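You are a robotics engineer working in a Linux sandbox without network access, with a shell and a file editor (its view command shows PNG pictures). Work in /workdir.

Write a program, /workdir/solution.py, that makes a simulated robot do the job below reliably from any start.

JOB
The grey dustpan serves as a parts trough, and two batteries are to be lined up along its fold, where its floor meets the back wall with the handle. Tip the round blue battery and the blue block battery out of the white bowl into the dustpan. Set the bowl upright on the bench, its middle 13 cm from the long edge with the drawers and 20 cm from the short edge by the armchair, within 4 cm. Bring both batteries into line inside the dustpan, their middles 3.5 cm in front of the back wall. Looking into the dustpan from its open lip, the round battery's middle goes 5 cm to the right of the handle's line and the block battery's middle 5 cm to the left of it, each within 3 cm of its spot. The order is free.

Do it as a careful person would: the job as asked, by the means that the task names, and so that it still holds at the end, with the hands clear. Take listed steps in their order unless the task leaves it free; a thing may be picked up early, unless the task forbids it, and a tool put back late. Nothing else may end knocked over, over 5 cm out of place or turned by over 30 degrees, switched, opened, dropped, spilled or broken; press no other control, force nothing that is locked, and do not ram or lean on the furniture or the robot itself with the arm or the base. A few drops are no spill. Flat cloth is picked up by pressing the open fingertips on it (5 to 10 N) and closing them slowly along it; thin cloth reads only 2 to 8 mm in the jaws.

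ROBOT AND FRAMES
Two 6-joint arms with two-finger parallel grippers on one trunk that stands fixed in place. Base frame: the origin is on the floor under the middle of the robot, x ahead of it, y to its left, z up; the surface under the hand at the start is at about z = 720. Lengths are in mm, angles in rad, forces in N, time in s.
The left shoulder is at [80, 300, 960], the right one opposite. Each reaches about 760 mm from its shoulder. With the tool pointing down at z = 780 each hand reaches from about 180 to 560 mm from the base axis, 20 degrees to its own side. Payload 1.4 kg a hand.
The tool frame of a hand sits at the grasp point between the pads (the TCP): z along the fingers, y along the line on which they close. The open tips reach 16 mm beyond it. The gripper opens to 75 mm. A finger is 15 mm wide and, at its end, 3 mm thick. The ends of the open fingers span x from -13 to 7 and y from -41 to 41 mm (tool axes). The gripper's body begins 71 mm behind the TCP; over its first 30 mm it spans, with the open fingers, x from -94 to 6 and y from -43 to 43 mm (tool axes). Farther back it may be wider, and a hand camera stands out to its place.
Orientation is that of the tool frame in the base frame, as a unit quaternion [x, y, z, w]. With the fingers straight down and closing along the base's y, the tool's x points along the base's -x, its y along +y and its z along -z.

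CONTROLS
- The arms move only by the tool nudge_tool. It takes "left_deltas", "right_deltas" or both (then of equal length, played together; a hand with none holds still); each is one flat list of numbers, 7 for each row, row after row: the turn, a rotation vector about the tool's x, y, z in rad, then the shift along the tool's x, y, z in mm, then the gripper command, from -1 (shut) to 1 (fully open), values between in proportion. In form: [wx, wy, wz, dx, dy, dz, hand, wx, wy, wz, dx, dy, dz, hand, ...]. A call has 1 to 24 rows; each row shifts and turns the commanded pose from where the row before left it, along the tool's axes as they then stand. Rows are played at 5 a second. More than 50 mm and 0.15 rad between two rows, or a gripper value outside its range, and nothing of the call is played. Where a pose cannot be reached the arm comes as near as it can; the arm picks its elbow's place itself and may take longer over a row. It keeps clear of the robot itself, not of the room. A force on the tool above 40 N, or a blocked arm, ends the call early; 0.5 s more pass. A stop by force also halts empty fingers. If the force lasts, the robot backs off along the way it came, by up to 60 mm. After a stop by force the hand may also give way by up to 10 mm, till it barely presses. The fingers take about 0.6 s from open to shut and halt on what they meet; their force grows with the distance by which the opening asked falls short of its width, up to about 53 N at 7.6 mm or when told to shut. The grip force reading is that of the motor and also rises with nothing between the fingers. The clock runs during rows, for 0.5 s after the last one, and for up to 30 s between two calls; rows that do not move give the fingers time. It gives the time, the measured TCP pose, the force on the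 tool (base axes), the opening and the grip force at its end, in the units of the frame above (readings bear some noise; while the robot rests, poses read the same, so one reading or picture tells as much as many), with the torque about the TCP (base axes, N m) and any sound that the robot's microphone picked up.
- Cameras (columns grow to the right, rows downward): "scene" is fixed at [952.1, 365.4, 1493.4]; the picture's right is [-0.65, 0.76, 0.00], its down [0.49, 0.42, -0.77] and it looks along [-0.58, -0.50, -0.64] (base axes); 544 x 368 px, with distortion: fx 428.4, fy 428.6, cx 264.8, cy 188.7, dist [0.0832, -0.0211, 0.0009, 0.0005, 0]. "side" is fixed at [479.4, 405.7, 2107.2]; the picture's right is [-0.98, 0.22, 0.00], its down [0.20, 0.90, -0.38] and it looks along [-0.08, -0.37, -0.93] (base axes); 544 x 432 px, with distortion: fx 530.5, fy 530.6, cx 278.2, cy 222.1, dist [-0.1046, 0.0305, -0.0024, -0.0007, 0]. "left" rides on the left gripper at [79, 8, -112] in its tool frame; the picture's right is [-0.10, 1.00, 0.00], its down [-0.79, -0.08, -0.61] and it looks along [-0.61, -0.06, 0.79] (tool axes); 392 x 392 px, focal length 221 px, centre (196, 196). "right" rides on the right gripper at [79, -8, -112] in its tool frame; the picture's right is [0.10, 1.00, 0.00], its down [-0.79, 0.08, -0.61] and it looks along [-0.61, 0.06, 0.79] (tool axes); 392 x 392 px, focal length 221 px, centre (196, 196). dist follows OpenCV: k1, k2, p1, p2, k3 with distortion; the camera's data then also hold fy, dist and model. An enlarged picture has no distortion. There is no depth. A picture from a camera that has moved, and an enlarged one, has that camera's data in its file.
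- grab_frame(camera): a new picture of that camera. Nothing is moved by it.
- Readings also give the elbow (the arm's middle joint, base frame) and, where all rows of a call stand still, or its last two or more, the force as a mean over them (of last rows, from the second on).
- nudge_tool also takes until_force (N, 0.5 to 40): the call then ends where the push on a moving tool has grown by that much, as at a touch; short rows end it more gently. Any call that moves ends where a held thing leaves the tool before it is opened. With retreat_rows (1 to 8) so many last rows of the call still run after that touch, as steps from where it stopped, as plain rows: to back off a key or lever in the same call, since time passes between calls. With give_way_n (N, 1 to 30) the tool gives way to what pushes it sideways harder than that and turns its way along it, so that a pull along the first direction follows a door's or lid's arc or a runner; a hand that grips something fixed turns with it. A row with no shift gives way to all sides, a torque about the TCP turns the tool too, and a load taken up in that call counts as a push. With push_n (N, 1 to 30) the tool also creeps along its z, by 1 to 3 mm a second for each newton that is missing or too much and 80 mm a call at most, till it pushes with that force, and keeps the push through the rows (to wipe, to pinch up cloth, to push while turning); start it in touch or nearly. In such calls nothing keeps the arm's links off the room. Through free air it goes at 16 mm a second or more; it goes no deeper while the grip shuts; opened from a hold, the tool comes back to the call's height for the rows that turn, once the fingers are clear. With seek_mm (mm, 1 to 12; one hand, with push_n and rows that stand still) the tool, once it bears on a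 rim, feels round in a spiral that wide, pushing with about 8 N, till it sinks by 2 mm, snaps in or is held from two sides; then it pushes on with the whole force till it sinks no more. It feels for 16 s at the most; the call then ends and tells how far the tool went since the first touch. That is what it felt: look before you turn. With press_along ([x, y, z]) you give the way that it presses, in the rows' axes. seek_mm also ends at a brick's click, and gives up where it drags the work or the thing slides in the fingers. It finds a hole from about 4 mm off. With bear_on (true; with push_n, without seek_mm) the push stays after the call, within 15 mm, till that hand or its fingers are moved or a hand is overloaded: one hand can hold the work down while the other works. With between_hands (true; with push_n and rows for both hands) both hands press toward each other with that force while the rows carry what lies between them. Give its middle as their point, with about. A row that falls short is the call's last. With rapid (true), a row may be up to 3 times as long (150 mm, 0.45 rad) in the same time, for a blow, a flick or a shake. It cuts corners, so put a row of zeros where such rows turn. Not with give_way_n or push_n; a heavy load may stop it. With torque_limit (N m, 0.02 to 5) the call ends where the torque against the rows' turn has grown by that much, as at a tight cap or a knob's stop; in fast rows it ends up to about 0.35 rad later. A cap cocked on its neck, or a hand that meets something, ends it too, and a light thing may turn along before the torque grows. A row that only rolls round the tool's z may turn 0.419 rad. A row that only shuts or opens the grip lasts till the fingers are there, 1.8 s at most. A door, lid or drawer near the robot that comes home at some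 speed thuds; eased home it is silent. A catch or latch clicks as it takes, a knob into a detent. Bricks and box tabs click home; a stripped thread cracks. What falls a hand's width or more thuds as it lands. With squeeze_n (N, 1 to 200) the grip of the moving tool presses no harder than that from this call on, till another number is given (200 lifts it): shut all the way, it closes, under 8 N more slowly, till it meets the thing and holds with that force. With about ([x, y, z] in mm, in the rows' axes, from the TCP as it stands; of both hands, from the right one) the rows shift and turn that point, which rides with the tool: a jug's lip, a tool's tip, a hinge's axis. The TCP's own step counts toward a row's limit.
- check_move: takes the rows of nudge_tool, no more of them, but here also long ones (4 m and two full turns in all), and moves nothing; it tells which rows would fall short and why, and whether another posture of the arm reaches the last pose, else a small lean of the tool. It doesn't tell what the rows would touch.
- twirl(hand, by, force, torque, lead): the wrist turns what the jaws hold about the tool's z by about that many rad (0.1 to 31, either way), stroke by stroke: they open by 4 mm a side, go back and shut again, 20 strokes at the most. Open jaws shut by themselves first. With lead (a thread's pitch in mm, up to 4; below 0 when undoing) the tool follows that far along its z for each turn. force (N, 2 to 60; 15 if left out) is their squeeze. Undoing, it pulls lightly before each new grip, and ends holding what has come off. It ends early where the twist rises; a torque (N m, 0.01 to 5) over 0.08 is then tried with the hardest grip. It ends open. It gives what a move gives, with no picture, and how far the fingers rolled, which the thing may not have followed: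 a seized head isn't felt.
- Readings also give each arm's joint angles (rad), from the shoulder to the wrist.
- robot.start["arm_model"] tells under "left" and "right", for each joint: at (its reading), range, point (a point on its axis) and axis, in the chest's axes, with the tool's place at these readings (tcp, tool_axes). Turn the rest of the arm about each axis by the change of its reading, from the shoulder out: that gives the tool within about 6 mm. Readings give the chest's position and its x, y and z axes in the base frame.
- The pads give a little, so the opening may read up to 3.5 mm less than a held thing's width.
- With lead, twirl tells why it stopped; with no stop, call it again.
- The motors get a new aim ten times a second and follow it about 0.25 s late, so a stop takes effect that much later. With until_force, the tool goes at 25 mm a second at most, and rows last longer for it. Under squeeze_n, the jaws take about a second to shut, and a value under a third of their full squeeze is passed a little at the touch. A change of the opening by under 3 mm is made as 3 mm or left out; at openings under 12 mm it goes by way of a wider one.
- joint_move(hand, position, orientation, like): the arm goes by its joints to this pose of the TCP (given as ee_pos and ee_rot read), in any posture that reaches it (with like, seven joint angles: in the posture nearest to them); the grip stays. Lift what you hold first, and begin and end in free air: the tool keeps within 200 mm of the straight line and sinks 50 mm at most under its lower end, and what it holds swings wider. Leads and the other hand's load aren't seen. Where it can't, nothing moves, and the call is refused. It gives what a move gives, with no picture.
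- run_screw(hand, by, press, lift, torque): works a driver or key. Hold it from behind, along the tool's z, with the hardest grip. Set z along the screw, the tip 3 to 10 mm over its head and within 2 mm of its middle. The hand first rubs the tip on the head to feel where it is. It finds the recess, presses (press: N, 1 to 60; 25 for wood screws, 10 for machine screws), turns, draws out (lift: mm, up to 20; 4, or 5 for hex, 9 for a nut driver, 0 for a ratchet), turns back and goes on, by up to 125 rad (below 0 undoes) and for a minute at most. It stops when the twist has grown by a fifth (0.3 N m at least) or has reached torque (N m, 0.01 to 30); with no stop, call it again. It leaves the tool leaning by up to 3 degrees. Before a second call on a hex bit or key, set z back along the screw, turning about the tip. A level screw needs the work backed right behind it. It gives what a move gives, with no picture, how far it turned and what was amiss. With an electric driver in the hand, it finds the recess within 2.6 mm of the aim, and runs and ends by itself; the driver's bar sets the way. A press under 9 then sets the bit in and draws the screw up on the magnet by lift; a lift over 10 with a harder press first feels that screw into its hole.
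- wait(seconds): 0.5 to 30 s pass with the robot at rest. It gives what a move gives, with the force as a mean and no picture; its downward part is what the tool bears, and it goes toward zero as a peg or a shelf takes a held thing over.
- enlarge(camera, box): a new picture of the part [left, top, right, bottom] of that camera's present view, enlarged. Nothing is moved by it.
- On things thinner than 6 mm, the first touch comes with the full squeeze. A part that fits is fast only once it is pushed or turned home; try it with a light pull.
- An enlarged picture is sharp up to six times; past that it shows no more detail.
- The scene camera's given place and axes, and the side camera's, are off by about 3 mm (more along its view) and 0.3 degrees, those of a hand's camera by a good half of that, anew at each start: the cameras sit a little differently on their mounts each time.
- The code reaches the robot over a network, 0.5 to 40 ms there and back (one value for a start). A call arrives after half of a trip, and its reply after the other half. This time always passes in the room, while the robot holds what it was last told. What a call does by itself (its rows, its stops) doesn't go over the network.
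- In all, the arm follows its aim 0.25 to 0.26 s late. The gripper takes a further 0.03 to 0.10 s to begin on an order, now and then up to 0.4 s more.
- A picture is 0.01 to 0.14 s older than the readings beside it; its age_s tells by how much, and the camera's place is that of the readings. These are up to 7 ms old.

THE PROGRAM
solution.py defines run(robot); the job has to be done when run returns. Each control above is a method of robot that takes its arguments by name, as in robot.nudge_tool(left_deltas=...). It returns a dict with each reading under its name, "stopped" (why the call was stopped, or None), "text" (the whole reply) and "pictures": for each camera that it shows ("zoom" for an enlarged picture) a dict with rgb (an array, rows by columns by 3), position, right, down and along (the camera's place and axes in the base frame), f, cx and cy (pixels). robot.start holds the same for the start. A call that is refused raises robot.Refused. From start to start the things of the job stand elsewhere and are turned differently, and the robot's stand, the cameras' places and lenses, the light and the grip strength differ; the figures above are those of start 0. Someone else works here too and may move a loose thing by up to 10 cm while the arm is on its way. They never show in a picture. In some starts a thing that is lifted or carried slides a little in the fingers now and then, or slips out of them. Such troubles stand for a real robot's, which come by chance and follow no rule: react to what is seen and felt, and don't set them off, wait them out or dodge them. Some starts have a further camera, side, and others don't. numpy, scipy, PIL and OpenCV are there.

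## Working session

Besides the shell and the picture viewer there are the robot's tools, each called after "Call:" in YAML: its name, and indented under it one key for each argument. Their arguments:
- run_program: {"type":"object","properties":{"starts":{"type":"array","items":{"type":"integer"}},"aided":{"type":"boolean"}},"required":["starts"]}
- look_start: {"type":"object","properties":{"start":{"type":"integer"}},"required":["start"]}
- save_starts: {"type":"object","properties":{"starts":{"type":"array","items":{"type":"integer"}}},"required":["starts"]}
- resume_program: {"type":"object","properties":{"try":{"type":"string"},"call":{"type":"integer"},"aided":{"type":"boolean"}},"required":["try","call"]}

Start 0 reads:
time: 0.0
left_ee_pos: [399.4, 301.4, 885.6]
left_ee_rot: [0.002, 1.0, 0.002, 0.005]
left_contact_force: [0.2, 0.6, -0.2]
left_wrist_torque: [0.01, 0.02, 0.01]
left_width: 75.1
left_grip_force: 0.0
left_joint angles: [-0.002, 0.466, 0.0, 1.625, 1.04, 1.574, -0.005]
left_elbow: [198.2, 300.1, 1196.1]
right_ee_pos: [398.2, -302.5, 884.5]
right_ee_rot: [0.0, 1.0, -0.003, 0.003]
right_contact_force: [-0.8, 0.2, 0.7]
right_wrist_torque: [-0.03, 0.01, 0.01]
right_width: 75.1
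right_grip_force: 0.1
right_joint angles: [-0.005, 0.466, 0.0, 1.628, 1.042, 1.576, -0.005]
right_elbow: [198.9, -301.0, 1196.1]
chest position: [-0.0, 0.0, 959.8]
chest axes: [[1.0, 0.0, 0.0], [0.0, 1.0, 0.0], [0.0, 0.0, 1.0]]
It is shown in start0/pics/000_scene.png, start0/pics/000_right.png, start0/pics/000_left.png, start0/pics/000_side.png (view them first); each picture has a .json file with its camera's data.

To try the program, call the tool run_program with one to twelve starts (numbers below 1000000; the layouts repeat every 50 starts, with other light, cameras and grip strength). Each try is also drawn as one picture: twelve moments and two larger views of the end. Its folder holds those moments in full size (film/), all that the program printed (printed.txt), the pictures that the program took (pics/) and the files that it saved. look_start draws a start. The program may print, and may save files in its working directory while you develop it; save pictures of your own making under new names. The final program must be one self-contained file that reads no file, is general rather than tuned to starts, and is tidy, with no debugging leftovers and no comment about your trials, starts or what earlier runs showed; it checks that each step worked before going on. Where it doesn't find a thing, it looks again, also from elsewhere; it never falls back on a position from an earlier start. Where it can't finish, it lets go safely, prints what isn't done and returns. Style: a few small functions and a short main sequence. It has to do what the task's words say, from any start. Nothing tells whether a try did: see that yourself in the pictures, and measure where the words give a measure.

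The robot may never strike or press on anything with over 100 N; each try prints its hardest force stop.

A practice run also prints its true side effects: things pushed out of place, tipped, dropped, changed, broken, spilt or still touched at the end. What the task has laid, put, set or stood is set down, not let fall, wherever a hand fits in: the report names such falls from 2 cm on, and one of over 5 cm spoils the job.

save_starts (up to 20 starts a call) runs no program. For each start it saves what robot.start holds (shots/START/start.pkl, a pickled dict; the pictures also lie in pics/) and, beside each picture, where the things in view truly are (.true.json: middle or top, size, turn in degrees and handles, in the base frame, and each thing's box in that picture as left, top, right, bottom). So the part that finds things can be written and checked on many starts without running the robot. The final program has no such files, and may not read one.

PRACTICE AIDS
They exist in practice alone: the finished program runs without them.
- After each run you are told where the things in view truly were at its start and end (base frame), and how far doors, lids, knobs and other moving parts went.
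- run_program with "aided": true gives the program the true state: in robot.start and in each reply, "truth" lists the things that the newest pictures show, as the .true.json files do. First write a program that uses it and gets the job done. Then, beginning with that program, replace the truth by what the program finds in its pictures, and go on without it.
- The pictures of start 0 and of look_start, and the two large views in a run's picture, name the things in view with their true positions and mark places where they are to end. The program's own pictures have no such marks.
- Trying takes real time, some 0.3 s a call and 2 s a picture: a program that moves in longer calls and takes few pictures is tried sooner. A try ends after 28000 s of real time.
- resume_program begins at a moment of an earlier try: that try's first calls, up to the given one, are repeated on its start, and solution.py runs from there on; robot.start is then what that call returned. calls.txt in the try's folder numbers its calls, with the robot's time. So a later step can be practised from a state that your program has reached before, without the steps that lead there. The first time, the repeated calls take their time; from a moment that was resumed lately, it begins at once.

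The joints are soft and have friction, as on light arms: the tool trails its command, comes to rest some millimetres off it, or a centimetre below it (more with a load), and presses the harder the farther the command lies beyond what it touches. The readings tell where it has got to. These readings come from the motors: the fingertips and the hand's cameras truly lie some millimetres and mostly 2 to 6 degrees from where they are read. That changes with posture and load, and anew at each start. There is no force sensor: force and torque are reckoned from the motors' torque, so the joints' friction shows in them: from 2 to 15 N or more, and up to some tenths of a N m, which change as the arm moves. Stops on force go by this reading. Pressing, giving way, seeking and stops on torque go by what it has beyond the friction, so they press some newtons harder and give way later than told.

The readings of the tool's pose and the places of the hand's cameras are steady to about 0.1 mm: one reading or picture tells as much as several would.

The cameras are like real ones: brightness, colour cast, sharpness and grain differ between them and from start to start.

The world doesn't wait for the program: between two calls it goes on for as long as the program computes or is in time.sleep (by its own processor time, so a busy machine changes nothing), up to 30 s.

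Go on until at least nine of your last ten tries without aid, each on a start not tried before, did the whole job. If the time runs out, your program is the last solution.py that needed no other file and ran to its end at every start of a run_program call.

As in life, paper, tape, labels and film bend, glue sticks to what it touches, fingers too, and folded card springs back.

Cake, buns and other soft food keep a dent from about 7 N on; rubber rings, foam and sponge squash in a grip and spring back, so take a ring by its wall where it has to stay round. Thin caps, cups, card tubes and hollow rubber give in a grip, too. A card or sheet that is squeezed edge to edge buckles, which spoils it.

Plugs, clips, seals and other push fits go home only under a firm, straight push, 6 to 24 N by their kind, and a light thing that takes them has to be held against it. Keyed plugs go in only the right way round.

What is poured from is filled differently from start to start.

```bash
cd /workdir && ls -laR . | head -50 && cat start0/pics/*.json && nproc && free -g && python3 -c "import cv2, scipy, numpy; print(cv2.__version__, scipy.__version__, numpy.__version__)"
```

```text
.:
total 16
drwxr-xr-x  4 agent agent 4096 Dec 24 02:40 .
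drwxr-xr-x 22 root  root  4096 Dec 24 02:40 ..
drwxr-xr-x  2 agent agent 4096 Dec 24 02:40 pics
drwxr-xr-x  3 agent agent 4096 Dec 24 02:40 start0

./pics:
total 8
drwxr-xr-x 2 agent agent 4096 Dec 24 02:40 .
drwxr-xr-x 4 agent agent 4096 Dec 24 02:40 ..

./start0:
total 12
drwxr-xr-x 3 agent agent 4096 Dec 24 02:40 .
drwxr-xr-x 4 agent agent 4096 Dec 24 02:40 ..
drwxr-xr-x 2 agent agent 4096 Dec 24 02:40 pics

./start0/pics:
total 1032
drwxr-xr-x 2 agent agent   4096 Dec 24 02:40 .
drwxr-xr-x 3 agent agent   4096 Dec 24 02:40 ..
-rw-r--r-- 1 agent agent    195 Jan  1  1970 000_left.json
-rw-r--r-- 1 agent agent 198736 Jan  1  1970 000_left.png
-rw-r--r-- 1 agent agent    197 Jan  1  1970 000_right.json
-rw-r--r-- 1 agent agent 244140 Jan  1  1970 000_right.png
-rw-r--r-- 1 agent agent    274 Jan  1  1970 000_scene.json
-rw-r--r-- 1 agent agent 275912 Jan  1  1970 000_scene.png
-rw-r--r-- 1 agent agent    275 Jan  1  1970 000_side.json
-rw-r--r-- 1 agent agent 305636 Jan  1  1970 000_side.png
{"position": [318.5, 308.5, 996.8], "right": [0.1011, 0.9949, 0.0031], "down": [0.782, -0.0814, 0.6178], "along": [0.6149, -0.0601, -0.7863], "f": 221.2, "cx": 196.0, "cy": 196.0, "age_s": 0.028}{"position": [319.3, -309.7, 996.1], "right": [-0.0979, 0.9952, -0.0071], "down": [0.7854, 0.0816, 0.6136], "along": [0.6113, 0.0545, -0.7896], "f": 221.2, "cx": 196.0, "cy": 196.0, "age_s": 0.038}{"position": [952.1, 365.4, 1493.4], "right": [-0.6518, 0.7584, 0.0], "down": [0.4883, 0.4197, -0.7651], "along": [-0.5803, -0.4987, -0.6439], "f": 428.4, "cx": 264.8, "cy": 188.7, "fy": 428.6, "dist": [0.0832, -0.0211, 0.0009, 0.0005, 0], "model": "radial", "age_s": 0.091}{"position": [479.4, 405.7, 2107.2], "right": [-0.9766, 0.2151, 0.0], "down": [0.1992, 0.9047, -0.3766], "along": [-0.081, -0.3678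, -0.9264], "f": 530.5, "cx": 278.2, "cy": 222.1, "fy": 530.6, "dist": [-0.1046, 0.0305, -0.0024, -0.0007, 0], "model": "radial", "age_s": 0.079}2
               total        used        free      shared  buff/cache   available
Mem:               3           0           3           0           0           3
Swap:              0           0           0
4.12.0 1.16.1 2.3.5
```

View /workdir/start0/pics/000_scene.png

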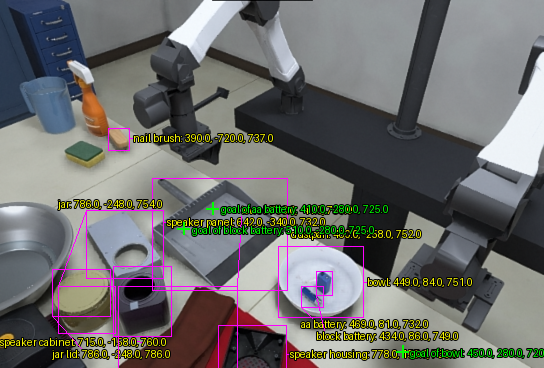

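View /workdir/start0/pics/000_side.png

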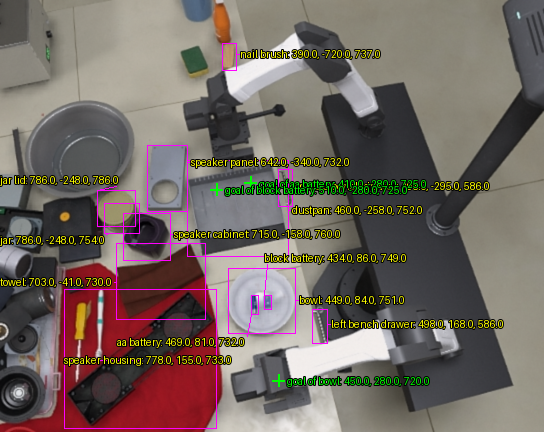

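View /workdir/start0/pics/000_left.png

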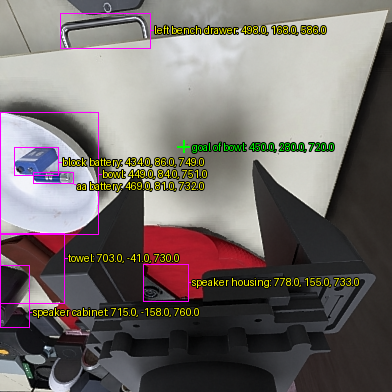

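View /workdir/start0/pics/000_right.png

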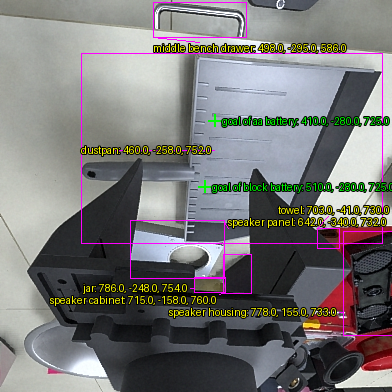

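Call:
save_starts:
  starts: [0,1,2,3,4,5,6,7,8,9,10,11,12,13,14,15,16,17,18,19]

```text
shots/0: start.pkl, pics/000_scene.true.json, pics/000_right.true.json, pics/000_left.true.json, pics/000_side.true.json
shots/1: start.pkl, pics/000_scene.true.json, pics/000_right.true.json, pics/000_left.true.json, pics/000_side.true.json
shots/2: start.pkl, pics/000_scene.true.json, pics/000_right.true.json, pics/000_left.true.json, pics/000_side.true.json
shots/3: start.pkl, pics/000_scene.true.json, pics/000_right.true.json, pics/000_left.true.json, pics/000_side.true.json
shots/4: start.pkl, pics/000_scene.true.json, pics/000_right.true.json, pics/000_left.true.json, pics/000_side.true.json
shots/5: start.pkl, pics/000_scene.true.json, pics/000_right.true.json, pics/000_left.true.json, pics/000_side.true.json
shots/6: start.pkl, pics/000_scene.true.json, pics/000_right.true.json, pics/000_left.true.json, pics/000_side.true.json
shots/7: start.pkl, pics/000_scene.true.json, pics/000_right.true.json, pics/000_left.true.json, pics/000_side.true.json
shots/8: start.pkl, pics/000_scene.true.json, pics/000_right.true.json, pics/000_left.true.json, pics/000_side.true.json
shots/9: start.pkl, pics/000_scene.true.json, pics/000_right.true.json, pics/000_left.true.json, pics/000_side.true.json
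shots/10: start.pkl, pics/000_scene.true.json, pics/000_right.true.json, pics/000_left.true.json, pics/000_side.true.json
shots/11: start.pkl, pics/000_scene.true.json, pics/000_right.true.json, pics/000_left.true.json, pics/000_side.true.json
shots/12: start.pkl, pics/000_scene.true.json, pics/000_right.true.json, pics/000_left.true.json, pics/000_side.true.json
shots/13: start.pkl, pics/000_scene.true.json, pics/000_right.true.json, pics/000_left.true.json, pics/000_side.true.json
shots/14: start.pkl, pics/000_scene.true.json, pics/000_right.true.json, pics/000_left.true.json, pics/000_side.true.json
shots/15: start.pkl, pics/000_scene.true.json, pics/000_right.true.json, pics/000_left.true.json, pics/000_side.true.json
shots/16: start.pkl, pics/000_scene.true.json, pics/000_right.true.json, pics/000_left.true.json, pics/000_side.true.json
shots/17: start.pkl, pics/000_scene.true.json, pics/000_right.true.json, pics/000_left.true.json, pics/000_side.true.json
shots/18: start.pkl, pics/000_scene.true.json, pics/000_right.true.json, pics/000_left.true.json, pics/000_side.true.json
shots/19: start.pkl, pics/000_scene.true.json, pics/000_right.true.json, pics/000_left.true.json, pics/000_side.true.json
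```

```bash
cd /workdir && ls shots/0 shots/0/pics && cat shots/0/pics/000_scene.true.json; echo; cat shots/0/pics/000_side.true.json; echo; python3 -c "
import pickle
d=pickle.load(open('shots/0/start.pkl','rb'))
for k,v in d.items():
    if k=='pictures':
        for c,p in v.items(): print(c,{a:(b if a!='rgb' else b.shape) for a,b in p.items()})
    else: print(k,':',v)
"
```

```text
shots/0:
pics
start.pkl

shots/0/pics:
000_left.json
000_left.png
000_left.true.json
000_right.json
000_right.png
000_right.true.json
000_scene.json
000_scene.png
000_scene.true.json
000_side.json
000_side.png
000_side.true.json
{"time_s": 0.0, "things": [{"name": "bowl", "centre": [449.0, 84.0, 751.0], "size": [172.0, 172.0, 61.0], "yaw": -97.0, "tilt": 0, "foot_top_z": [720.0, 781.0], "box": [278, 246, 363, 317]}, {"name": "dustpan", "centre": [460.0, -258.0, 752.0], "size": [343.0, 245.0, 64.0], "yaw": 90.0, "tilt": 0, "foot_top_z": [720.0, 784.0], "handles": [[460.0, -377.0, 769.0]], "box": [152, 178, 287, 290]}, {"name": "aa battery", "centre": [469.0, 81.0, 732.0], "size": [50.0, 14.0, 15.0], "yaw": -97.0, "tilt": 0, "foot_top_z": [725.0, 739.0], "box": [301, 286, 323, 307]}, {"name": "dustpan", "top": [460.0, -220.0, 725.0], "size": [143.0, 202.0], "yaw": 90.0}, {"name": "block battery", "centre": [434.0, 86.0, 749.0], "size": [26.0, 18.0, 48.0], "yaw": -97.0, "tilt": 0, "foot_top_z": [725.0, 773.0], "box": [316, 271, 332, 295]}, {"name": "speaker panel", "centre": [642.0, -340.0, 732.0], "size": [200.0, 98.0, 24.0], "yaw": -102.0, "tilt": 0, "foot_top_z": [720.0, 744.0], "box": [86, 210, 163, 278]}, {"name": "middle bench drawer", "centre": [498.0, -295.0, 586.0], "handles": [[294.0, -295.0, 610.0]], "moves": "slides", "axis": [-1.0, 0.0, 0.0], "now": 0.0, "shut_open": [0.0, 330.0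]}, {"name": "left bench drawer", "centre": [498.0, 168.0, 586.0], "handles": [[294.0, 168.0, 610.0]], "moves": "slides", "axis": [-1.0, 0.0, 0.0], "now": 0.0, "shut_open": [0.0, 330.0]}, {"name": "speaker cabinet", "centre": [715.0, -158.0, 760.0], "size": [92.0, 92.0, 80.0], "yaw": -122.0, "tilt": 0, "foot_top_z": [720.0, 800.0], "box": [113, 266, 171, 336]}, {"name": "jar lid", "centre": [786.0, -248.0, 786.0], "size": [101.0, 100.0, 11.0], "yaw": -90.0, "tilt": 0, "foot_top_z": [780.0, 791.0], "box": [52, 269, 110, 316]}, {"name": "jar", "centre": [786.0, -248.0, 754.0], "size": [100.0, 100.0, 68.0], "yaw": -90.0, "tilt": 0, "foot_top_z": [720.0, 788.0], "box": [58, 286, 115, 333]}, {"name": "towel", "centre": [703.0, -41.0, 730.0], "corners": [[819.0, -102.0, 723.0], [802.0, 46.0, 724.0], [583.0, -28.0, 724.0], [607.0, -127.0, 723.0]], "top_z": 744.0, "own_corners": [[802.0, 46.0, 724.0], [819.0, -102.0, 723.0], [607.0, -127.0, 723.0], [583.0, -28.0, 724.0]], "lies_open": 0.43, "box": [118, 286, 237, 379]}, {"name": "speaker housing", "centre": [778.0, 155.0, 733.0], "size": [400.0, 104.0, 24.0], "yaw": -150.0, "tilt": 0, "foot_top_z": [721.0, 745.0], "box": [218, 325, 286, 378]}, {"name": "nail brush", "centre": [390.0, -720.0, 737.0], "size": [95.0, 36.0, 34.0], "yaw": -105.0, "tilt": 0, "foot_top_z": [720.0, 754.0], "box": [108, 128, 129, 150]}]}
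{"time_s": 0.0, "things": [{"name": "bowl", "centre": [449.0, 84.0, 751.0], "size": [172.0, 172.0, 61.0], "yaw": -97.0, "tilt": 0, "foot_top_z": [720.0, 781.0], "box": [228, 268, 295, 333]}, {"name": "dustpan", "centre": [460.0, -258.0, 752.0], "size": [343.0, 245.0, 64.0], "yaw": 90.0, "tilt": 0, "foot_top_z": [720.0, 784.0], "handles": [[460.0, -377.0, 769.0]], "box": [187, 160, 288, 256]}, {"name": "aa battery", "centre": [469.0, 81.0, 732.0], "size": [50.0, 14.0, 15.0], "yaw": -97.0, "tilt": 0, "foot_top_z": [725.0, 739.0], "box": [251, 295, 258, 314]}, {"name": "dustpan", "top": [460.0, -220.0, 725.0], "size": [143.0, 202.0], "yaw": 90.0}, {"name": "block battery", "centre": [434.0, 86.0, 749.0], "size": [26.0, 18.0, 48.0], "yaw": -97.0, "tilt": 0, "foot_top_z": [725.0, 773.0], "box": [264, 295, 271, 309]}, {"name": "speaker panel", "centre": [642.0, -340.0, 732.0], "size": [200.0, 98.0, 24.0], "yaw": -102.0, "tilt": 0, "foot_top_z": [720.0, 744.0], "box": [147, 145, 187, 211]}, {"name": "middle bench drawer", "centre": [498.0, -295.0, 586.0], "handles": [[294.0, -295.0, 610.0]], "moves": "slides", "axis": [-1.0, 0.0, 0.0], "now": 0.0, "shut_open": [0.0, 330.0], "box": [278, 169, 292, 206]}, {"name": "left bench drawer", "centre": [498.0, 168.0, 586.0], "handles": [[294.0, 168.0, 610.0]], "moves": "slides", "axis": [-1.0, 0.0, 0.0], "now": 0.0, "shut_open": [0.0, 330.0], "box": [312, 309, 327, 343]}, {"name": "speaker cabinet", "centre": [715.0, -158.0, 760.0], "size": [92.0, 92.0, 80.0], "yaw": -122.0, "tilt": 0, "foot_top_z": [720.0, 800.0], "box": [123, 213, 170, 260]}, {"name": "jar lid", "centre": [786.0, -248.0, 786.0], "size": [101.0, 100.0, 11.0], "yaw": -90.0, "tilt": 0, "foot_top_z": [780.0, 791.0], "box": [97, 190, 135, 226]}, {"name": "jar", "centre": [786.0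, -248.0, 754.0], "size": [100.0, 100.0, 68.0], "yaw": -90.0, "tilt": 0, "foot_top_z": [720.0, 788.0], "box": [104, 203, 139, 233]}, {"name": "towel", "centre": [703.0, -41.0, 730.0], "corners": [[819.0, -102.0, 723.0], [802.0, 46.0, 724.0], [583.0, -28.0, 724.0], [607.0, -127.0, 723.0]], "top_z": 744.0, "own_corners": [[802.0, 46.0, 724.0], [819.0, -102.0, 723.0], [607.0, -127.0, 723.0], [583.0, -28.0, 724.0]], "lies_open": 0.43, "box": [116, 243, 205, 319]}, {"name": "speaker housing", "centre": [778.0, 155.0, 733.0], "size": [400.0, 104.0, 24.0], "yaw": -150.0, "tilt": 0, "foot_top_z": [721.0, 745.0], "box": [64, 289, 216, 428]}, {"name": "nail brush", "centre": [390.0, -720.0, 737.0], "size": [95.0, 36.0, 34.0], "yaw": -105.0, "tilt": 0, "foot_top_z": [720.0, 754.0], "box": [222, 43, 236, 70]}]}
stopped : None
text : time: 0.0
left_ee_pos: [399.4, 301.4, 885.6]
left_ee_rot: [0.002, 1.0, 0.002, 0.005]
left_contact_force: [0.2, 0.6, -0.2]
left_wrist_torque: [0.01, 0.02, 0.01]
left_width: 75.1
left_grip_force: 0.0
left_joint angles: [-0.002, 0.466, 0.0, 1.625, 1.04, 1.574, -0.005]
left_elbow: [198.2, 300.1, 1196.1]
right_ee_pos: [398.2, -302.5, 884.5]
right_ee_rot: [0.0, 1.0, -0.003, 0.003]
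right_contact_force: [-0.8, 0.2, 0.7]
right_wrist_torque: [-0.03, 0.01, 0.01]
right_width: 75.1
right_grip_force: 0.1
right_joint angles: [-0.005, 0.466, 0.0, 1.628, 1.042, 1.576, -0.005]
right_elbow: [198.9, -301.0, 1196.1]
chest position: [-0.0, 0.0, 959.8]
chest axes: [[1.0, 0.0, 0.0], [0.0, 1.0, 0.0], [0.0, 0.0, 1.0]]
time : 0.0
left_ee_pos : [399.4, 301.4, 885.6]
left_ee_rot : [0.002, 1.0, 0.002, 0.005]
left_contact_force : [0.2, 0.6, -0.2]
left_wrist_torque : [0.01, 0.02, 0.01]
left_width : 75.1
left_grip_force : 0.0
left_joint angles : [-0.002, 0.466, 0.0, 1.625, 1.04, 1.574, -0.005]
left_elbow : [198.2, 300.1, 1196.1]
right_ee_pos : [398.2, -302.5, 884.5]
right_ee_rot : [0.0, 1.0, -0.003, 0.003]
right_contact_force : [-0.8, 0.2, 0.7]
right_wrist_torque : [-0.03, 0.01, 0.01]
right_width : 75.1
right_grip_force : 0.1
right_joint angles : [-0.005, 0.466, 0.0, 1.628, 1.042, 1.576, -0.005]
right_elbow : [198.9, -301.0, 1196.1]
chest position : [-0.0, 0.0, 959.8]
chest axes : [[1.0, 0.0, 0.0], [0.0, 1.0, 0.0], [0.0, 0.0, 1.0]]
scene {'position': array([ 952.1,  365.4, 1493.4]), 'right': array([-0.6518,  0.7584,  0.    ]), 'down': array([ 0.4883,  0.4197, -0.7651]), 'along': array([-0.5803, -0.4987, -0.6439]), 'f': 428.4, 'cx': 264.8, 'cy': 188.7, 'fy': 428.6, 'dist': array([ 0.0832, -0.0211,  0.0009,  0.0005,  0.    ]), 'model': 'radial', 'age_s': 0.091, 'rgb': (368, 544, 3)}
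right {'position': array([ 319.3, -309.7,  996.1]), 'right': array([-0.0979,  0.9952, -0.0071]), 'down': array([0.7854, 0.0816, 0.6136]), 'along': array([ 0.6113,  0.0545, -0.7896]), 'f': 221.2, 'cx': 196.0, 'cy': 196.0, 'age_s': 0.038, 'rgb': (392, 392, 3)}
left {'position': array([318.5, 308.5, 996.8]), 'right': array([0.1011, 0.9949, 0.0031]), 'down': array([ 0.782 , -0.0814,  0.6178]), 'along': array([ 0.6149, -0.0601, -0.7863]), 'f': 221.2, 'cx': 196.0, 'cy': 196.0, 'age_s': 0.028, 'rgb': (392, 392, 3)}
side {'position': array([ 479.4,  405.7, 2107.2]), 'right': array([-0.9766,  0.2151,  0.    ]), 'down': array([ 0.1992,  0.9047, -0.3766]), 'along': array([-0.081 , -0.3678, -0.9264]), 'f': 530.5, 'cx': 278.2, 'cy': 222.1, 'fy': 530.6, 'dist': array([-0.1046,  0.0305, -0.0024, -0.0007,  0.    ]), 'model': 'radial', 'age_s': 0.079, 'rgb': (432, 544, 3)}
arm_model : {'left': {'at': [-0.00192, 0.4653, 0.0, 1.62508, 1.04109, 1.57394, -0.00559], 'range': [[-2.58309, 3.01942], [-1.53589, 2.05949], [0.0, 0.0], [0.03491, 3.05433], [-1.53589, 1.53589], [0.03491, 3.10669], [-2.05949, 2.05949]], 'point': [[60.0, 300.0, -40.9], [80.0, 300.0, 0.0], [80.0, 300.0, 0.0], [198.5, 300.2, 235.9], [440.9, 300.7, 166.3], [481.2, 300.8, 92.7], [442.0, 300.8, 57.0]], 'axis': [[0.0, 0.0, -1.0], [-0.0018, 1.0, 0.0], [0.0, 0.0, 0.0], [-0.0018, 1.0, 0.0], [-0.0018, 1.0, 0.0], [1.0, 0.0018, 0.0101], [-0.0101, -0.0031, 0.9999]], 'slides': [False, False, False, False, False, False, False], 'tcp': [399.3, 301.4, -74.4], 'tool_axes': [[-0.9999, 0.0037, -0.01], [0.0036, 1.0, 0.0031], [0.0101, 0.0031, -0.9999]]}, 'right': {'at': [-0.00454, 0.4667, 0.0, 1.62822, 1.04179, 1.57656, -0.00524], 'range': [[-2.58309, 3.01942], [-1.53589, 2.05949], [0.0, 0.0], [0.03491, 3.05433], [-1.53589, 1.53589], [0.03491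, 3.10669], [-2.05949, 2.05949]], 'point': [[60.0, -300.0, -40.9], [80.0, -300.1, 0.0], [80.0, -300.1, 0.0], [198.8, -300.6, 235.8], [440.9, -301.7, 165.1], [480.8, -301.9, 91.3], [441.4, -301.9, 55.8]], 'axis': [[0.0, 0.0, 1.0], [0.0046, 1.0, 0.0], [0.0, 0.0, 0.0], [0.0046, 1.0, 0.0], [0.0046, 1.0, 0.0], [-1.0, 0.0046, -0.0049], [0.0048, -0.0058, -1.0]], 'slides': [False, False, False, False, False, False, False], 'tcp': [398.1, -302.7, -75.4], 'tool_axes': [[-1.0, -0.0007, -0.0048], [-0.0007, 1.0, -0.0058], [0.0048, -0.0058, -1.0]]}}
```

Call:
save_starts:
  starts: [20,21,22,23,24,25,26,27,28,29,30,31,32,33,34,35,36,37,38,39]

```text
shots/20: start.pkl, pics/000_scene.true.json, pics/000_right.true.json, pics/000_left.true.json, pics/000_side.true.json
shots/21: start.pkl, pics/000_scene.true.json, pics/000_right.true.json, pics/000_left.true.json, pics/000_side.true.json
shots/22: start.pkl, pics/000_scene.true.json, pics/000_right.true.json, pics/000_left.true.json, pics/000_side.true.json
shots/23: start.pkl, pics/000_scene.true.json, pics/000_right.true.json, pics/000_left.true.json, pics/000_side.true.json
shots/24: start.pkl, pics/000_scene.true.json, pics/000_right.true.json, pics/000_left.true.json, pics/000_side.true.json
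shots/25: start.pkl, pics/000_scene.true.json, pics/000_right.true.json, pics/000_left.true.json, pics/000_side.true.json
shots/26: start.pkl, pics/000_scene.true.json, pics/000_right.true.json, pics/000_left.true.json, pics/000_side.true.json
shots/27: start.pkl, pics/000_scene.true.json, pics/000_right.true.json, pics/000_left.true.json, pics/000_side.true.json
shots/28: start.pkl, pics/000_scene.true.json, pics/000_right.true.json, pics/000_left.true.json, pics/000_side.true.json
shots/29: start.pkl, pics/000_scene.true.json, pics/000_right.true.json, pics/000_left.true.json, pics/000_side.true.json
shots/30: start.pkl, pics/000_scene.true.json, pics/000_right.true.json, pics/000_left.true.json, pics/000_side.true.json
shots/31: start.pkl, pics/000_scene.true.json, pics/000_right.true.json, pics/000_left.true.json, pics/000_side.true.json
shots/32: start.pkl, pics/000_scene.true.json, pics/000_right.true.json, pics/000_left.true.json, pics/000_side.true.json
shots/33: start.pkl, pics/000_scene.true.json, pics/000_right.true.json, pics/000_left.true.json, pics/000_side.true.json
shots/34: start.pkl, pics/000_scene.true.json, pics/000_right.true.json, pics/000_left.true.json, pics/000_side.true.json
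shots/35: start.pkl, pics/000_scene.true.json, pics/000_right.true.json, pics/000_left.true.json, pics/000_side.true.json
shots/36: start.pkl, pics/000_scene.true.json, pics/000_right.true.json, pics/000_left.true.json, pics/000_side.true.json
shots/37: start.pkl, pics/000_scene.true.json, pics/000_right.true.json, pics/000_left.true.json, pics/000_side.true.json
shots/38: start.pkl, pics/000_scene.true.json, pics/000_right.true.json, pics/000_left.true.json, pics/000_side.true.json
shots/39: start.pkl, pics/000_scene.true.json, pics/000_right.true.json, pics/000_left.true.json, pics/000_side.true.json
```

```bash
cd /workdir && mkdir -p dev && cat > dev/common.py <<'EOF'
import pickle, json, glob, os, numpy as np, cv2
def load(s):
    return pickle.load(open(f'/workdir/shots/{s}/start.pkl','rb'))
def truth(s):
    out={}
    for f in sorted(glob.glob(f'/workdir/shots/{s}/pics/*.true.json')):
        for t in json.load(open(f))['things']:
            n=t['name']+('_top' if 'top' in t else '')
            out.setdefault(n,t)
    return out
def montage(imgs,cols,path,labels=None):
    h=max(i.shape[0] for i in imgs); w=max(i.shape[1] for i in imgs)
    rows=(len(imgs)+cols-1)//cols
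    M=np.zeros((rows*h,cols*w,3),np.uint8)
    for k,i in enumerate(imgs):
        if i.ndim==2: i=np.dstack([i]*3)
        r,c=divmod(k,cols); M[r*h:r*h+i.shape[0],c*w:c*w+i.shape[1]]=i
        if labels is not None: cv2.putText(M,str(labels[k]),(c*w+4,r*h+18),0,0.6,(255,255,0),2)
    cv2.imwrite(path,M[...,::-1])
EOF
cd dev && python3 -c "
from common import *
for s in range(40):
    d=load(s); t=truth(s)
    b=t['bowl']; p=t['dustpan']; a=t.get('aa battery'); k=t.get('block battery'); pt=t.get('dustpan_top')
    print(s,list(d['pictures']).__len__(),'bowl',b['centre'],b['size'],'pan',p['centre'],p['size'],p['yaw'],pt['top'],pt['size'])
    print('     aa',a and (a['centre'],a['size'],a['yaw'],a['tilt']),'blk',k and (k['centre'],k['size'],k['yaw'],k['tilt']), 'drw',[ (v['handles'],v['axis']) for n,v in t.items() if 'drawer' in n and 'left' in n])
"

```

```text
0 4 bowl [449.0, 84.0, 751.0] [172.0, 172.0, 61.0] pan [460.0, -258.0, 752.0] [343.0, 245.0, 64.0] 90.0 [460.0, -220.0, 725.0] [143.0, 202.0]
     aa ([469.0, 81.0, 732.0], [50.0, 14.0, 15.0], -97.0, 0) blk ([434.0, 86.0, 749.0], [26.0, 18.0, 48.0], -97.0, 0) drw [([[294.0, 168.0, 610.0]], [-1.0, 0.0, 0.0])]
1 4 bowl [362.0, 48.0, 751.0] [172.0, 172.0, 61.0] pan [410.0, -308.0, 752.0] [343.0, 245.0, 64.0] 90.0 [410.0, -270.0, 725.0] [143.0, 202.0]
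     aa ([342.0, 51.0, 732.0], [50.0, 14.0, 15.0], 83.0, 0) blk ([377.0, 46.0, 749.0], [26.0, 18.0, 48.0], 83.0, 0) drw []
2 4 bowl [423.0, 91.0, 751.0] [172.0, 172.0, 61.0] pan [460.0, -258.0, 752.0] [343.0, 245.0, 64.0] 90.0 [460.0, -220.0, 725.0] [143.0, 202.0]
     aa ([421.0, 111.0, 732.0], [50.0, 14.0, 15.0], 7.0, 0) blk ([425.0, 76.0, 749.0], [26.0, 18.0, 48.0], 7.0, 0) drw []
3 4 bowl [426.0, 110.0, 751.0] [172.0, 172.0, 61.0] pan [460.0, -258.0, 752.0] [343.0, 245.0, 64.0] 90.0 [460.0, -220.0, 725.0] [143.0, 202.0]
     aa ([421.0, 91.0, 732.0], [50.0, 14.0, 15.0], 166.0, 0) blk ([430.0, 124.0, 749.0], [26.0, 18.0, 48.0], 166.0, 0) drw []
4 4 bowl [449.0, 80.0, 751.0] [172.0, 172.0, 61.0] pan [460.0, -258.0, 752.0] [343.0, 245.0, 64.0] 90.0 [460.0, -220.0, 725.0] [143.0, 202.0]
     aa ([441.0, 98.0, 732.0], [50.0, 14.0, 15.0], 23.0, 0) blk ([455.0, 66.0, 749.0], [26.0, 18.0, 48.0], 23.0, 0) drw []
5 4 bowl [458.0, 116.0, 751.0] [172.0, 172.0, 61.0] pan [510.0, -258.0, 752.0] [343.0, 245.0, 64.0] 90.0 [510.0, -220.0, 725.0] [143.0, 202.0]
     aa ([468.0, 133.0, 732.0], [50.0, 14.0, 15.0], -29.0, 0) blk ([451.0, 103.0, 749.0], [26.0, 18.0, 48.0], -29.0, 0) drw [([[344.0, 168.0, 610.0]], [-1.0, 0.0, 0.0])]
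6 4 bowl [457.0, 113.0, 751.0] [172.0, 172.0, 61.0] pan [460.0, -258.0, 752.0] [343.0, 245.0, 64.0] 90.0 [460.0, -220.0, 725.0] [143.0, 202.0]
     aa ([459.0, 93.0, 732.0], [50.0, 14.0, 15.0], -174.0, 0) blk ([456.0, 128.0, 749.0], [26.0, 18.0, 48.0], -174.0, 0) drw []
7 4 bowl [477.0, 109.0, 751.0] [172.0, 172.0, 61.0] pan [427.0, -202.0, 752.0] [343.0, 245.0, 64.0] 92.0 [426.0, -164.0, 725.0] [143.0, 202.0]
     aa ([477.0, 89.0, 732.0], [50.0, 14.0, 15.0], -180.0, 0) blk ([477.0, 124.0, 749.0], [26.0, 18.0, 48.0], -180.0, 0) drw []
8 4 bowl [414.0, 183.0, 751.0] [172.0, 172.0, 61.0] pan [410.0, -208.0, 752.0] [343.0, 245.0, 64.0] 90.0 [410.0, -170.0, 725.0] [143.0, 202.0]
     aa ([410.0, 163.0, 732.0], [50.0, 14.0, 15.0], 168.0, 0) blk ([417.0, 198.0, 749.0], [26.0, 18.0, 48.0], 168.0, 0) drw []
9 4 bowl [502.0, 66.0, 751.0] [172.0, 172.0, 61.0] pan [475.0, -282.0, 752.0] [343.0, 245.0, 64.0] -95.0 [472.0, -320.0, 725.0] [143.0, 202.0]
     aa ([506.0, 46.0, 732.0], [50.0, 14.0, 15.0], -168.0, 0) blk ([499.0, 81.0, 749.0], [26.0, 18.0, 48.0], -168.0, 0) drw []
10 4 bowl [459.0, 116.0, 751.0] [172.0, 172.0, 61.0] pan [460.0, -258.0, 752.0] [343.0, 245.0, 64.0] 90.0 [460.0, -220.0, 725.0] [143.0, 202.0]
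     aa ([439.0, 112.0, 732.0], [50.0, 14.0, 15.0], 103.0, 0) blk ([474.0, 119.0, 749.0], [26.0, 18.0, 48.0], 103.0, 0) drw [([[294.0, 168.0, 610.0]], [-1.0, 0.0, 0.0])]
11 4 bowl [395.0, 69.0, 751.0] [172.0, 172.0, 61.0] pan [460.0, -308.0, 752.0] [343.0, 245.0, 64.0] 90.0 [460.0, -270.0, 725.0] [143.0, 202.0]
     aa ([375.0, 67.0, 732.0], [50.0, 14.0, 15.0], 97.0, 0) blk ([410.0, 71.0, 749.0], [26.0, 18.0, 48.0], 97.0, 0) drw []
12 4 bowl [456.0, 46.0, 751.0] [172.0, 172.0, 61.0] pan [510.0, -258.0, 752.0] [343.0, 245.0, 64.0] 90.0 [510.0, -220.0, 725.0] [143.0, 202.0]
     aa ([438.0, 36.0, 732.0], [50.0, 14.0, 15.0], 119.0, 0) blk ([469.0, 53.0, 749.0], [26.0, 18.0, 48.0], 119.0, 0) drw [([[344.0, 168.0, 610.0]], [-1.0, 0.0, 0.0])]
13 4 bowl [402.0, 80.0, 751.0] [172.0, 172.0, 61.0] pan [460.0, -258.0, 752.0] [343.0, 245.0, 64.0] 90.0 [460.0, -220.0, 725.0] [143.0, 202.0]
     aa ([422.0, 77.0, 732.0], [50.0, 14.0, 15.0], -96.0, 0) blk ([387.0, 82.0, 749.0], [26.0, 18.0, 48.0], -96.0, 0) drw []
14 4 bowl [383.0, 53.0, 751.0] [172.0, 172.0, 61.0] pan [410.0, -308.0, 752.0] [343.0, 245.0, 64.0] 90.0 [410.0, -270.0, 725.0] [143.0, 202.0]
     aa ([385.0, 33.0, 732.0], [50.0, 14.0, 15.0], -173.0, 0) blk ([381.0, 68.0, 749.0], [26.0, 18.0, 48.0], -173.0, 0) drw []
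15 4 bowl [422.0, 69.0, 751.0] [172.0, 172.0, 61.0] pan [460.0, -308.0, 752.0] [343.0, 245.0, 64.0] 90.0 [460.0, -270.0, 725.0] [143.0, 202.0]
     aa ([415.0, 50.0, 732.0], [50.0, 14.0, 15.0], 159.0, 0) blk ([427.0, 83.0, 749.0], [26.0, 18.0, 48.0], 159.0, 0) drw []
16 4 bowl [470.0, 108.0, 751.0] [172.0, 172.0, 61.0] pan [510.0, -208.0, 752.0] [343.0, 245.0, 64.0] 90.0 [510.0, -170.0, 725.0] [143.0, 202.0]
     aa ([489.0, 102.0, 732.0], [50.0, 14.0, 15.0], -106.0, 0) blk ([456.0, 112.0, 749.0], [26.0, 18.0, 48.0], -106.0, 0) drw []
17 4 bowl [399.0, 196.0, 751.0] [172.0, 172.0, 61.0] pan [460.0, -208.0, 752.0] [343.0, 245.0, 64.0] 90.0 [460.0, -170.0, 725.0] [143.0, 202.0]
     aa ([379.0, 198.0, 732.0], [50.0, 14.0, 15.0], 86.0, 0) blk ([414.0, 195.0, 749.0], [26.0, 18.0, 48.0], 86.0, 0) drw [([[294.0, 218.0, 610.0]], [-1.0, 0.0, 0.0])]
18 4 bowl [393.0, -13.0, 751.0] [172.0, 172.0, 61.0] pan [460.0, -308.0, 752.0] [343.0, 245.0, 64.0] 90.0 [460.0, -270.0, 725.0] [143.0, 202.0]
     aa ([389.0, 7.0, 732.0], [50.0, 14.0, 15.0], 12.0, 0) blk ([396.0, -28.0, 749.0], [26.0, 18.0, 48.0], 12.0, 0) drw []
19 4 bowl [452.0, 118.0, 751.0] [172.0, 172.0, 61.0] pan [460.0, -258.0, 752.0] [343.0, 245.0, 64.0] 90.0 [460.0, -220.0, 725.0] [143.0, 202.0]
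     aa ([432.0, 122.0, 732.0], [50.0, 14.0, 15.0], 78.0, 0) blk ([467.0, 115.0, 749.0], [26.0, 18.0, 48.0], 78.0, 0) drw [([[294.0, 168.0, 610.0]], [-1.0, 0.0, 0.0])]
20 4 bowl [443.0, 87.0, 751.0] [172.0, 172.0, 61.0] pan [510.0, -208.0, 752.0] [343.0, 245.0, 64.0] 90.0 [510.0, -170.0, 725.0] [143.0, 202.0]
     aa ([440.0, 107.0, 732.0], [50.0, 14.0, 15.0], 8.0, 0) blk ([445.0, 72.0, 749.0], [26.0, 18.0, 48.0], 8.0, 0) drw [([[344.0, 218.0, 610.0]], [-1.0, 0.0, 0.0])]
21 4 bowl [464.0, 110.0, 751.0] [172.0, 172.0, 61.0] pan [460.0, -258.0, 752.0] [343.0, 245.0, 64.0] 90.0 [460.0, -220.0, 725.0] [143.0, 202.0]
     aa ([464.0, 130.0, 732.0], [50.0, 14.0, 15.0], 0.0, 0) blk ([464.0, 95.0, 749.0], [26.0, 18.0, 48.0], 0.0, 0) drw []
22 4 bowl [422.0, 42.0, 751.0] [172.0, 172.0, 61.0] pan [460.0, -308.0, 752.0] [343.0, 245.0, 64.0] 90.0 [460.0, -270.0, 725.0] [143.0, 202.0]
     aa ([402.0, 44.0, 732.0], [50.0, 14.0, 15.0], 84.0, 0) blk ([437.0, 40.0, 749.0], [26.0, 18.0, 48.0], 84.0, 0) drw []
23 4 bowl [463.0, 175.0, 751.0] [172.0, 172.0, 61.0] pan [510.0, -208.0, 752.0] [343.0, 245.0, 64.0] 90.0 [510.0, -170.0, 725.0] [143.0, 202.0]
     aa ([445.0, 166.0, 732.0], [50.0, 14.0, 15.0], 119.0, 0) blk ([476.0, 182.0, 749.0], [26.0, 18.0, 48.0], 119.0, 0) drw []
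24 4 bowl [390.0, 73.0, 751.0] [172.0, 172.0, 61.0] pan [410.0, -208.0, 752.0] [343.0, 245.0, 64.0] 90.0 [410.0, -170.0, 725.0] [143.0, 202.0]
     aa ([410.0, 72.0, 732.0], [50.0, 14.0, 15.0], -92.0, 0) blk ([375.0, 74.0, 749.0], [26.0, 18.0, 48.0], -92.0, 0) drw [([[244.0, 218.0, 610.0]], [-1.0, 0.0, 0.0])]
25 4 bowl [452.0, 111.0, 751.0] [172.0, 172.0, 61.0] pan [460.0, -258.0, 752.0] [343.0, 245.0, 64.0] 90.0 [460.0, -220.0, 725.0] [143.0, 202.0]
     aa ([450.0, 91.0, 732.0], [50.0, 14.0, 15.0], 175.0, 0) blk ([453.0, 126.0, 749.0], [26.0, 18.0, 48.0], 175.0, 0) drw []
26 4 bowl [479.0, 103.0, 751.0] [172.0, 172.0, 61.0] pan [510.0, -258.0, 752.0] [343.0, 245.0, 64.0] 90.0 [510.0, -220.0, 725.0] [143.0, 202.0]
     aa ([472.0, 122.0, 732.0], [50.0, 14.0, 15.0], 22.0, 0) blk ([485.0, 89.0, 749.0], [26.0, 18.0, 48.0], 22.0, 0) drw [([[344.0, 168.0, 610.0]], [-1.0, 0.0, 0.0])]
27 4 bowl [359.0, 100.0, 751.0] [172.0, 172.0, 61.0] pan [410.0, -258.0, 752.0] [343.0, 245.0, 64.0] 90.0 [410.0, -220.0, 725.0] [143.0, 202.0]
     aa ([354.0, 81.0, 732.0], [50.0, 14.0, 15.0], 168.0, 0) blk ([362.0, 115.0, 749.0], [26.0, 18.0, 48.0], 168.0, 0) drw [([[244.0, 168.0, 610.0]], [-1.0, 0.0, 0.0])]
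28 4 bowl [365.0, 79.0, 751.0] [172.0, 172.0, 61.0] pan [410.0, -258.0, 752.0] [343.0, 245.0, 64.0] 90.0 [410.0, -220.0, 725.0] [143.0, 202.0]
     aa ([345.0, 80.0, 732.0], [50.0, 14.0, 15.0], 88.0, 0) blk ([380.0, 78.0, 749.0], [26.0, 18.0, 48.0], 88.0, 0) drw []
29 4 bowl [419.0, 105.0, 751.0] [172.0, 172.0, 61.0] pan [460.0, -258.0, 752.0] [343.0, 245.0, 64.0] 90.0 [460.0, -220.0, 725.0] [143.0, 202.0]
     aa ([423.0, 85.0, 732.0], [50.0, 14.0, 15.0], -167.0, 0) blk ([416.0, 120.0, 749.0], [26.0, 18.0, 48.0], -167.0, 0) drw []
30 4 bowl [463.0, 75.0, 751.0] [172.0, 172.0, 61.0] pan [460.0, -308.0, 752.0] [343.0, 245.0, 64.0] 90.0 [460.0, -270.0, 725.0] [143.0, 202.0]
     aa ([459.0, 55.0, 732.0], [50.0, 14.0, 15.0], 169.0, 0) blk ([466.0, 90.0, 749.0], [26.0, 18.0, 48.0], 169.0, 0) drw []
31 4 bowl [456.0, 105.0, 751.0] [172.0, 172.0, 61.0] pan [460.0, -258.0, 752.0] [343.0, 245.0, 64.0] 90.0 [460.0, -220.0, 725.0] [143.0, 202.0]
     aa ([458.0, 85.0, 732.0], [50.0, 14.0, 15.0], -175.0, 0) blk ([455.0, 120.0, 749.0], [26.0, 18.0, 48.0], -175.0, 0) drw []
32 4 bowl [425.0, 194.0, 751.0] [172.0, 172.0, 61.0] pan [429.0, -133.0, 752.0] [343.0, 245.0, 64.0] -91.0 [428.0, -171.0, 725.0] [143.0, 202.0]
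     aa ([445.0, 196.0, 732.0], [50.0, 14.0, 15.0], -84.0, 0) blk ([410.0, 192.0, 749.0], [26.0, 18.0, 48.0], -84.0, 0) drw []
33 4 bowl [448.0, 132.0, 751.0] [172.0, 172.0, 61.0] pan [427.0, -159.0, 752.0] [343.0, 245.0, 64.0] -88.0 [428.0, -197.0, 725.0] [143.0, 202.0]
     aa ([453.0, 151.0, 732.0], [50.0, 14.0, 15.0], -14.0, 0) blk ([444.0, 117.0, 749.0], [26.0, 18.0, 48.0], -14.0, 0) drw [([[294.0, 168.0, 610.0]], [-1.0, 0.0, 0.0])]
34 4 bowl [354.0, 131.0, 751.0] [172.0, 172.0, 61.0] pan [377.0, -271.0, 752.0] [343.0, 245.0, 64.0] 86.0 [380.0, -233.0, 725.0] [143.0, 202.0]
     aa ([334.0, 135.0, 732.0], [50.0, 14.0, 15.0], 80.0, 0) blk ([369.0, 128.0, 749.0], [26.0, 18.0, 48.0], 80.0, 0) drw [([[244.0, 218.0, 610.0]], [-1.0, 0.0, 0.0])]
35 4 bowl [457.0, 74.0, 751.0] [172.0, 172.0, 61.0] pan [510.0, -258.0, 752.0] [343.0, 245.0, 64.0] 90.0 [510.0, -220.0, 725.0] [143.0, 202.0]
     aa ([454.0, 94.0, 732.0], [50.0, 14.0, 15.0], 9.0, 0) blk ([459.0, 59.0, 749.0], [26.0, 18.0, 48.0], 9.0, 0) drw [([[344.0, 168.0, 610.0]], [-1.0, 0.0, 0.0])]
36 4 bowl [427.0, 48.0, 751.0] [172.0, 172.0, 61.0] pan [460.0, -308.0, 752.0] [343.0, 245.0, 64.0] 90.0 [460.0, -270.0, 725.0] [143.0, 202.0]
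     aa ([407.0, 51.0, 732.0], [50.0, 14.0, 15.0], 81.0, 0) blk ([442.0, 45.0, 749.0], [26.0, 18.0, 48.0], 81.0, 0) drw []
37 4 bowl [465.0, 99.0, 751.0] [172.0, 172.0, 61.0] pan [430.0, -210.0, 752.0] [343.0, 245.0, 64.0] -91.0 [429.0, -248.0, 725.0] [143.0, 202.0]
     aa ([485.0, 103.0, 732.0], [50.0, 14.0, 15.0], -79.0, 0) blk ([450.0, 96.0, 749.0], [26.0, 18.0, 48.0], -79.0, 0) drw []
38 4 bowl [403.0, 118.0, 751.0] [172.0, 172.0, 61.0] pan [460.0, -258.0, 752.0] [343.0, 245.0, 64.0] 90.0 [460.0, -220.0, 725.0] [143.0, 202.0]
     aa ([422.0, 125.0, 732.0], [50.0, 14.0, 15.0], -69.0, 0) blk ([389.0, 113.0, 749.0], [26.0, 18.0, 48.0], -69.0, 0) drw []
39 4 bowl [396.0, 182.0, 751.0] [172.0, 172.0, 61.0] pan [460.0, -208.0, 752.0] [343.0, 245.0, 64.0] 90.0 [460.0, -170.0, 725.0] [143.0, 202.0]
     aa ([376.0, 185.0, 732.0], [50.0, 14.0, 15.0], 81.0, 0) blk ([411.0, 180.0, 749.0], [26.0, 18.0, 48.0], 81.0, 0) drw []
```

```bash
cd /workdir/dev && python3 -c "
from common import *
for g in range(2):
    S=range(g*12,g*12+12)
    montage([load(s)['pictures']['scene']['rgb'] for s in S],3,f'm_scene{g}.png',list(S))
"

```

```text
(no output)
```

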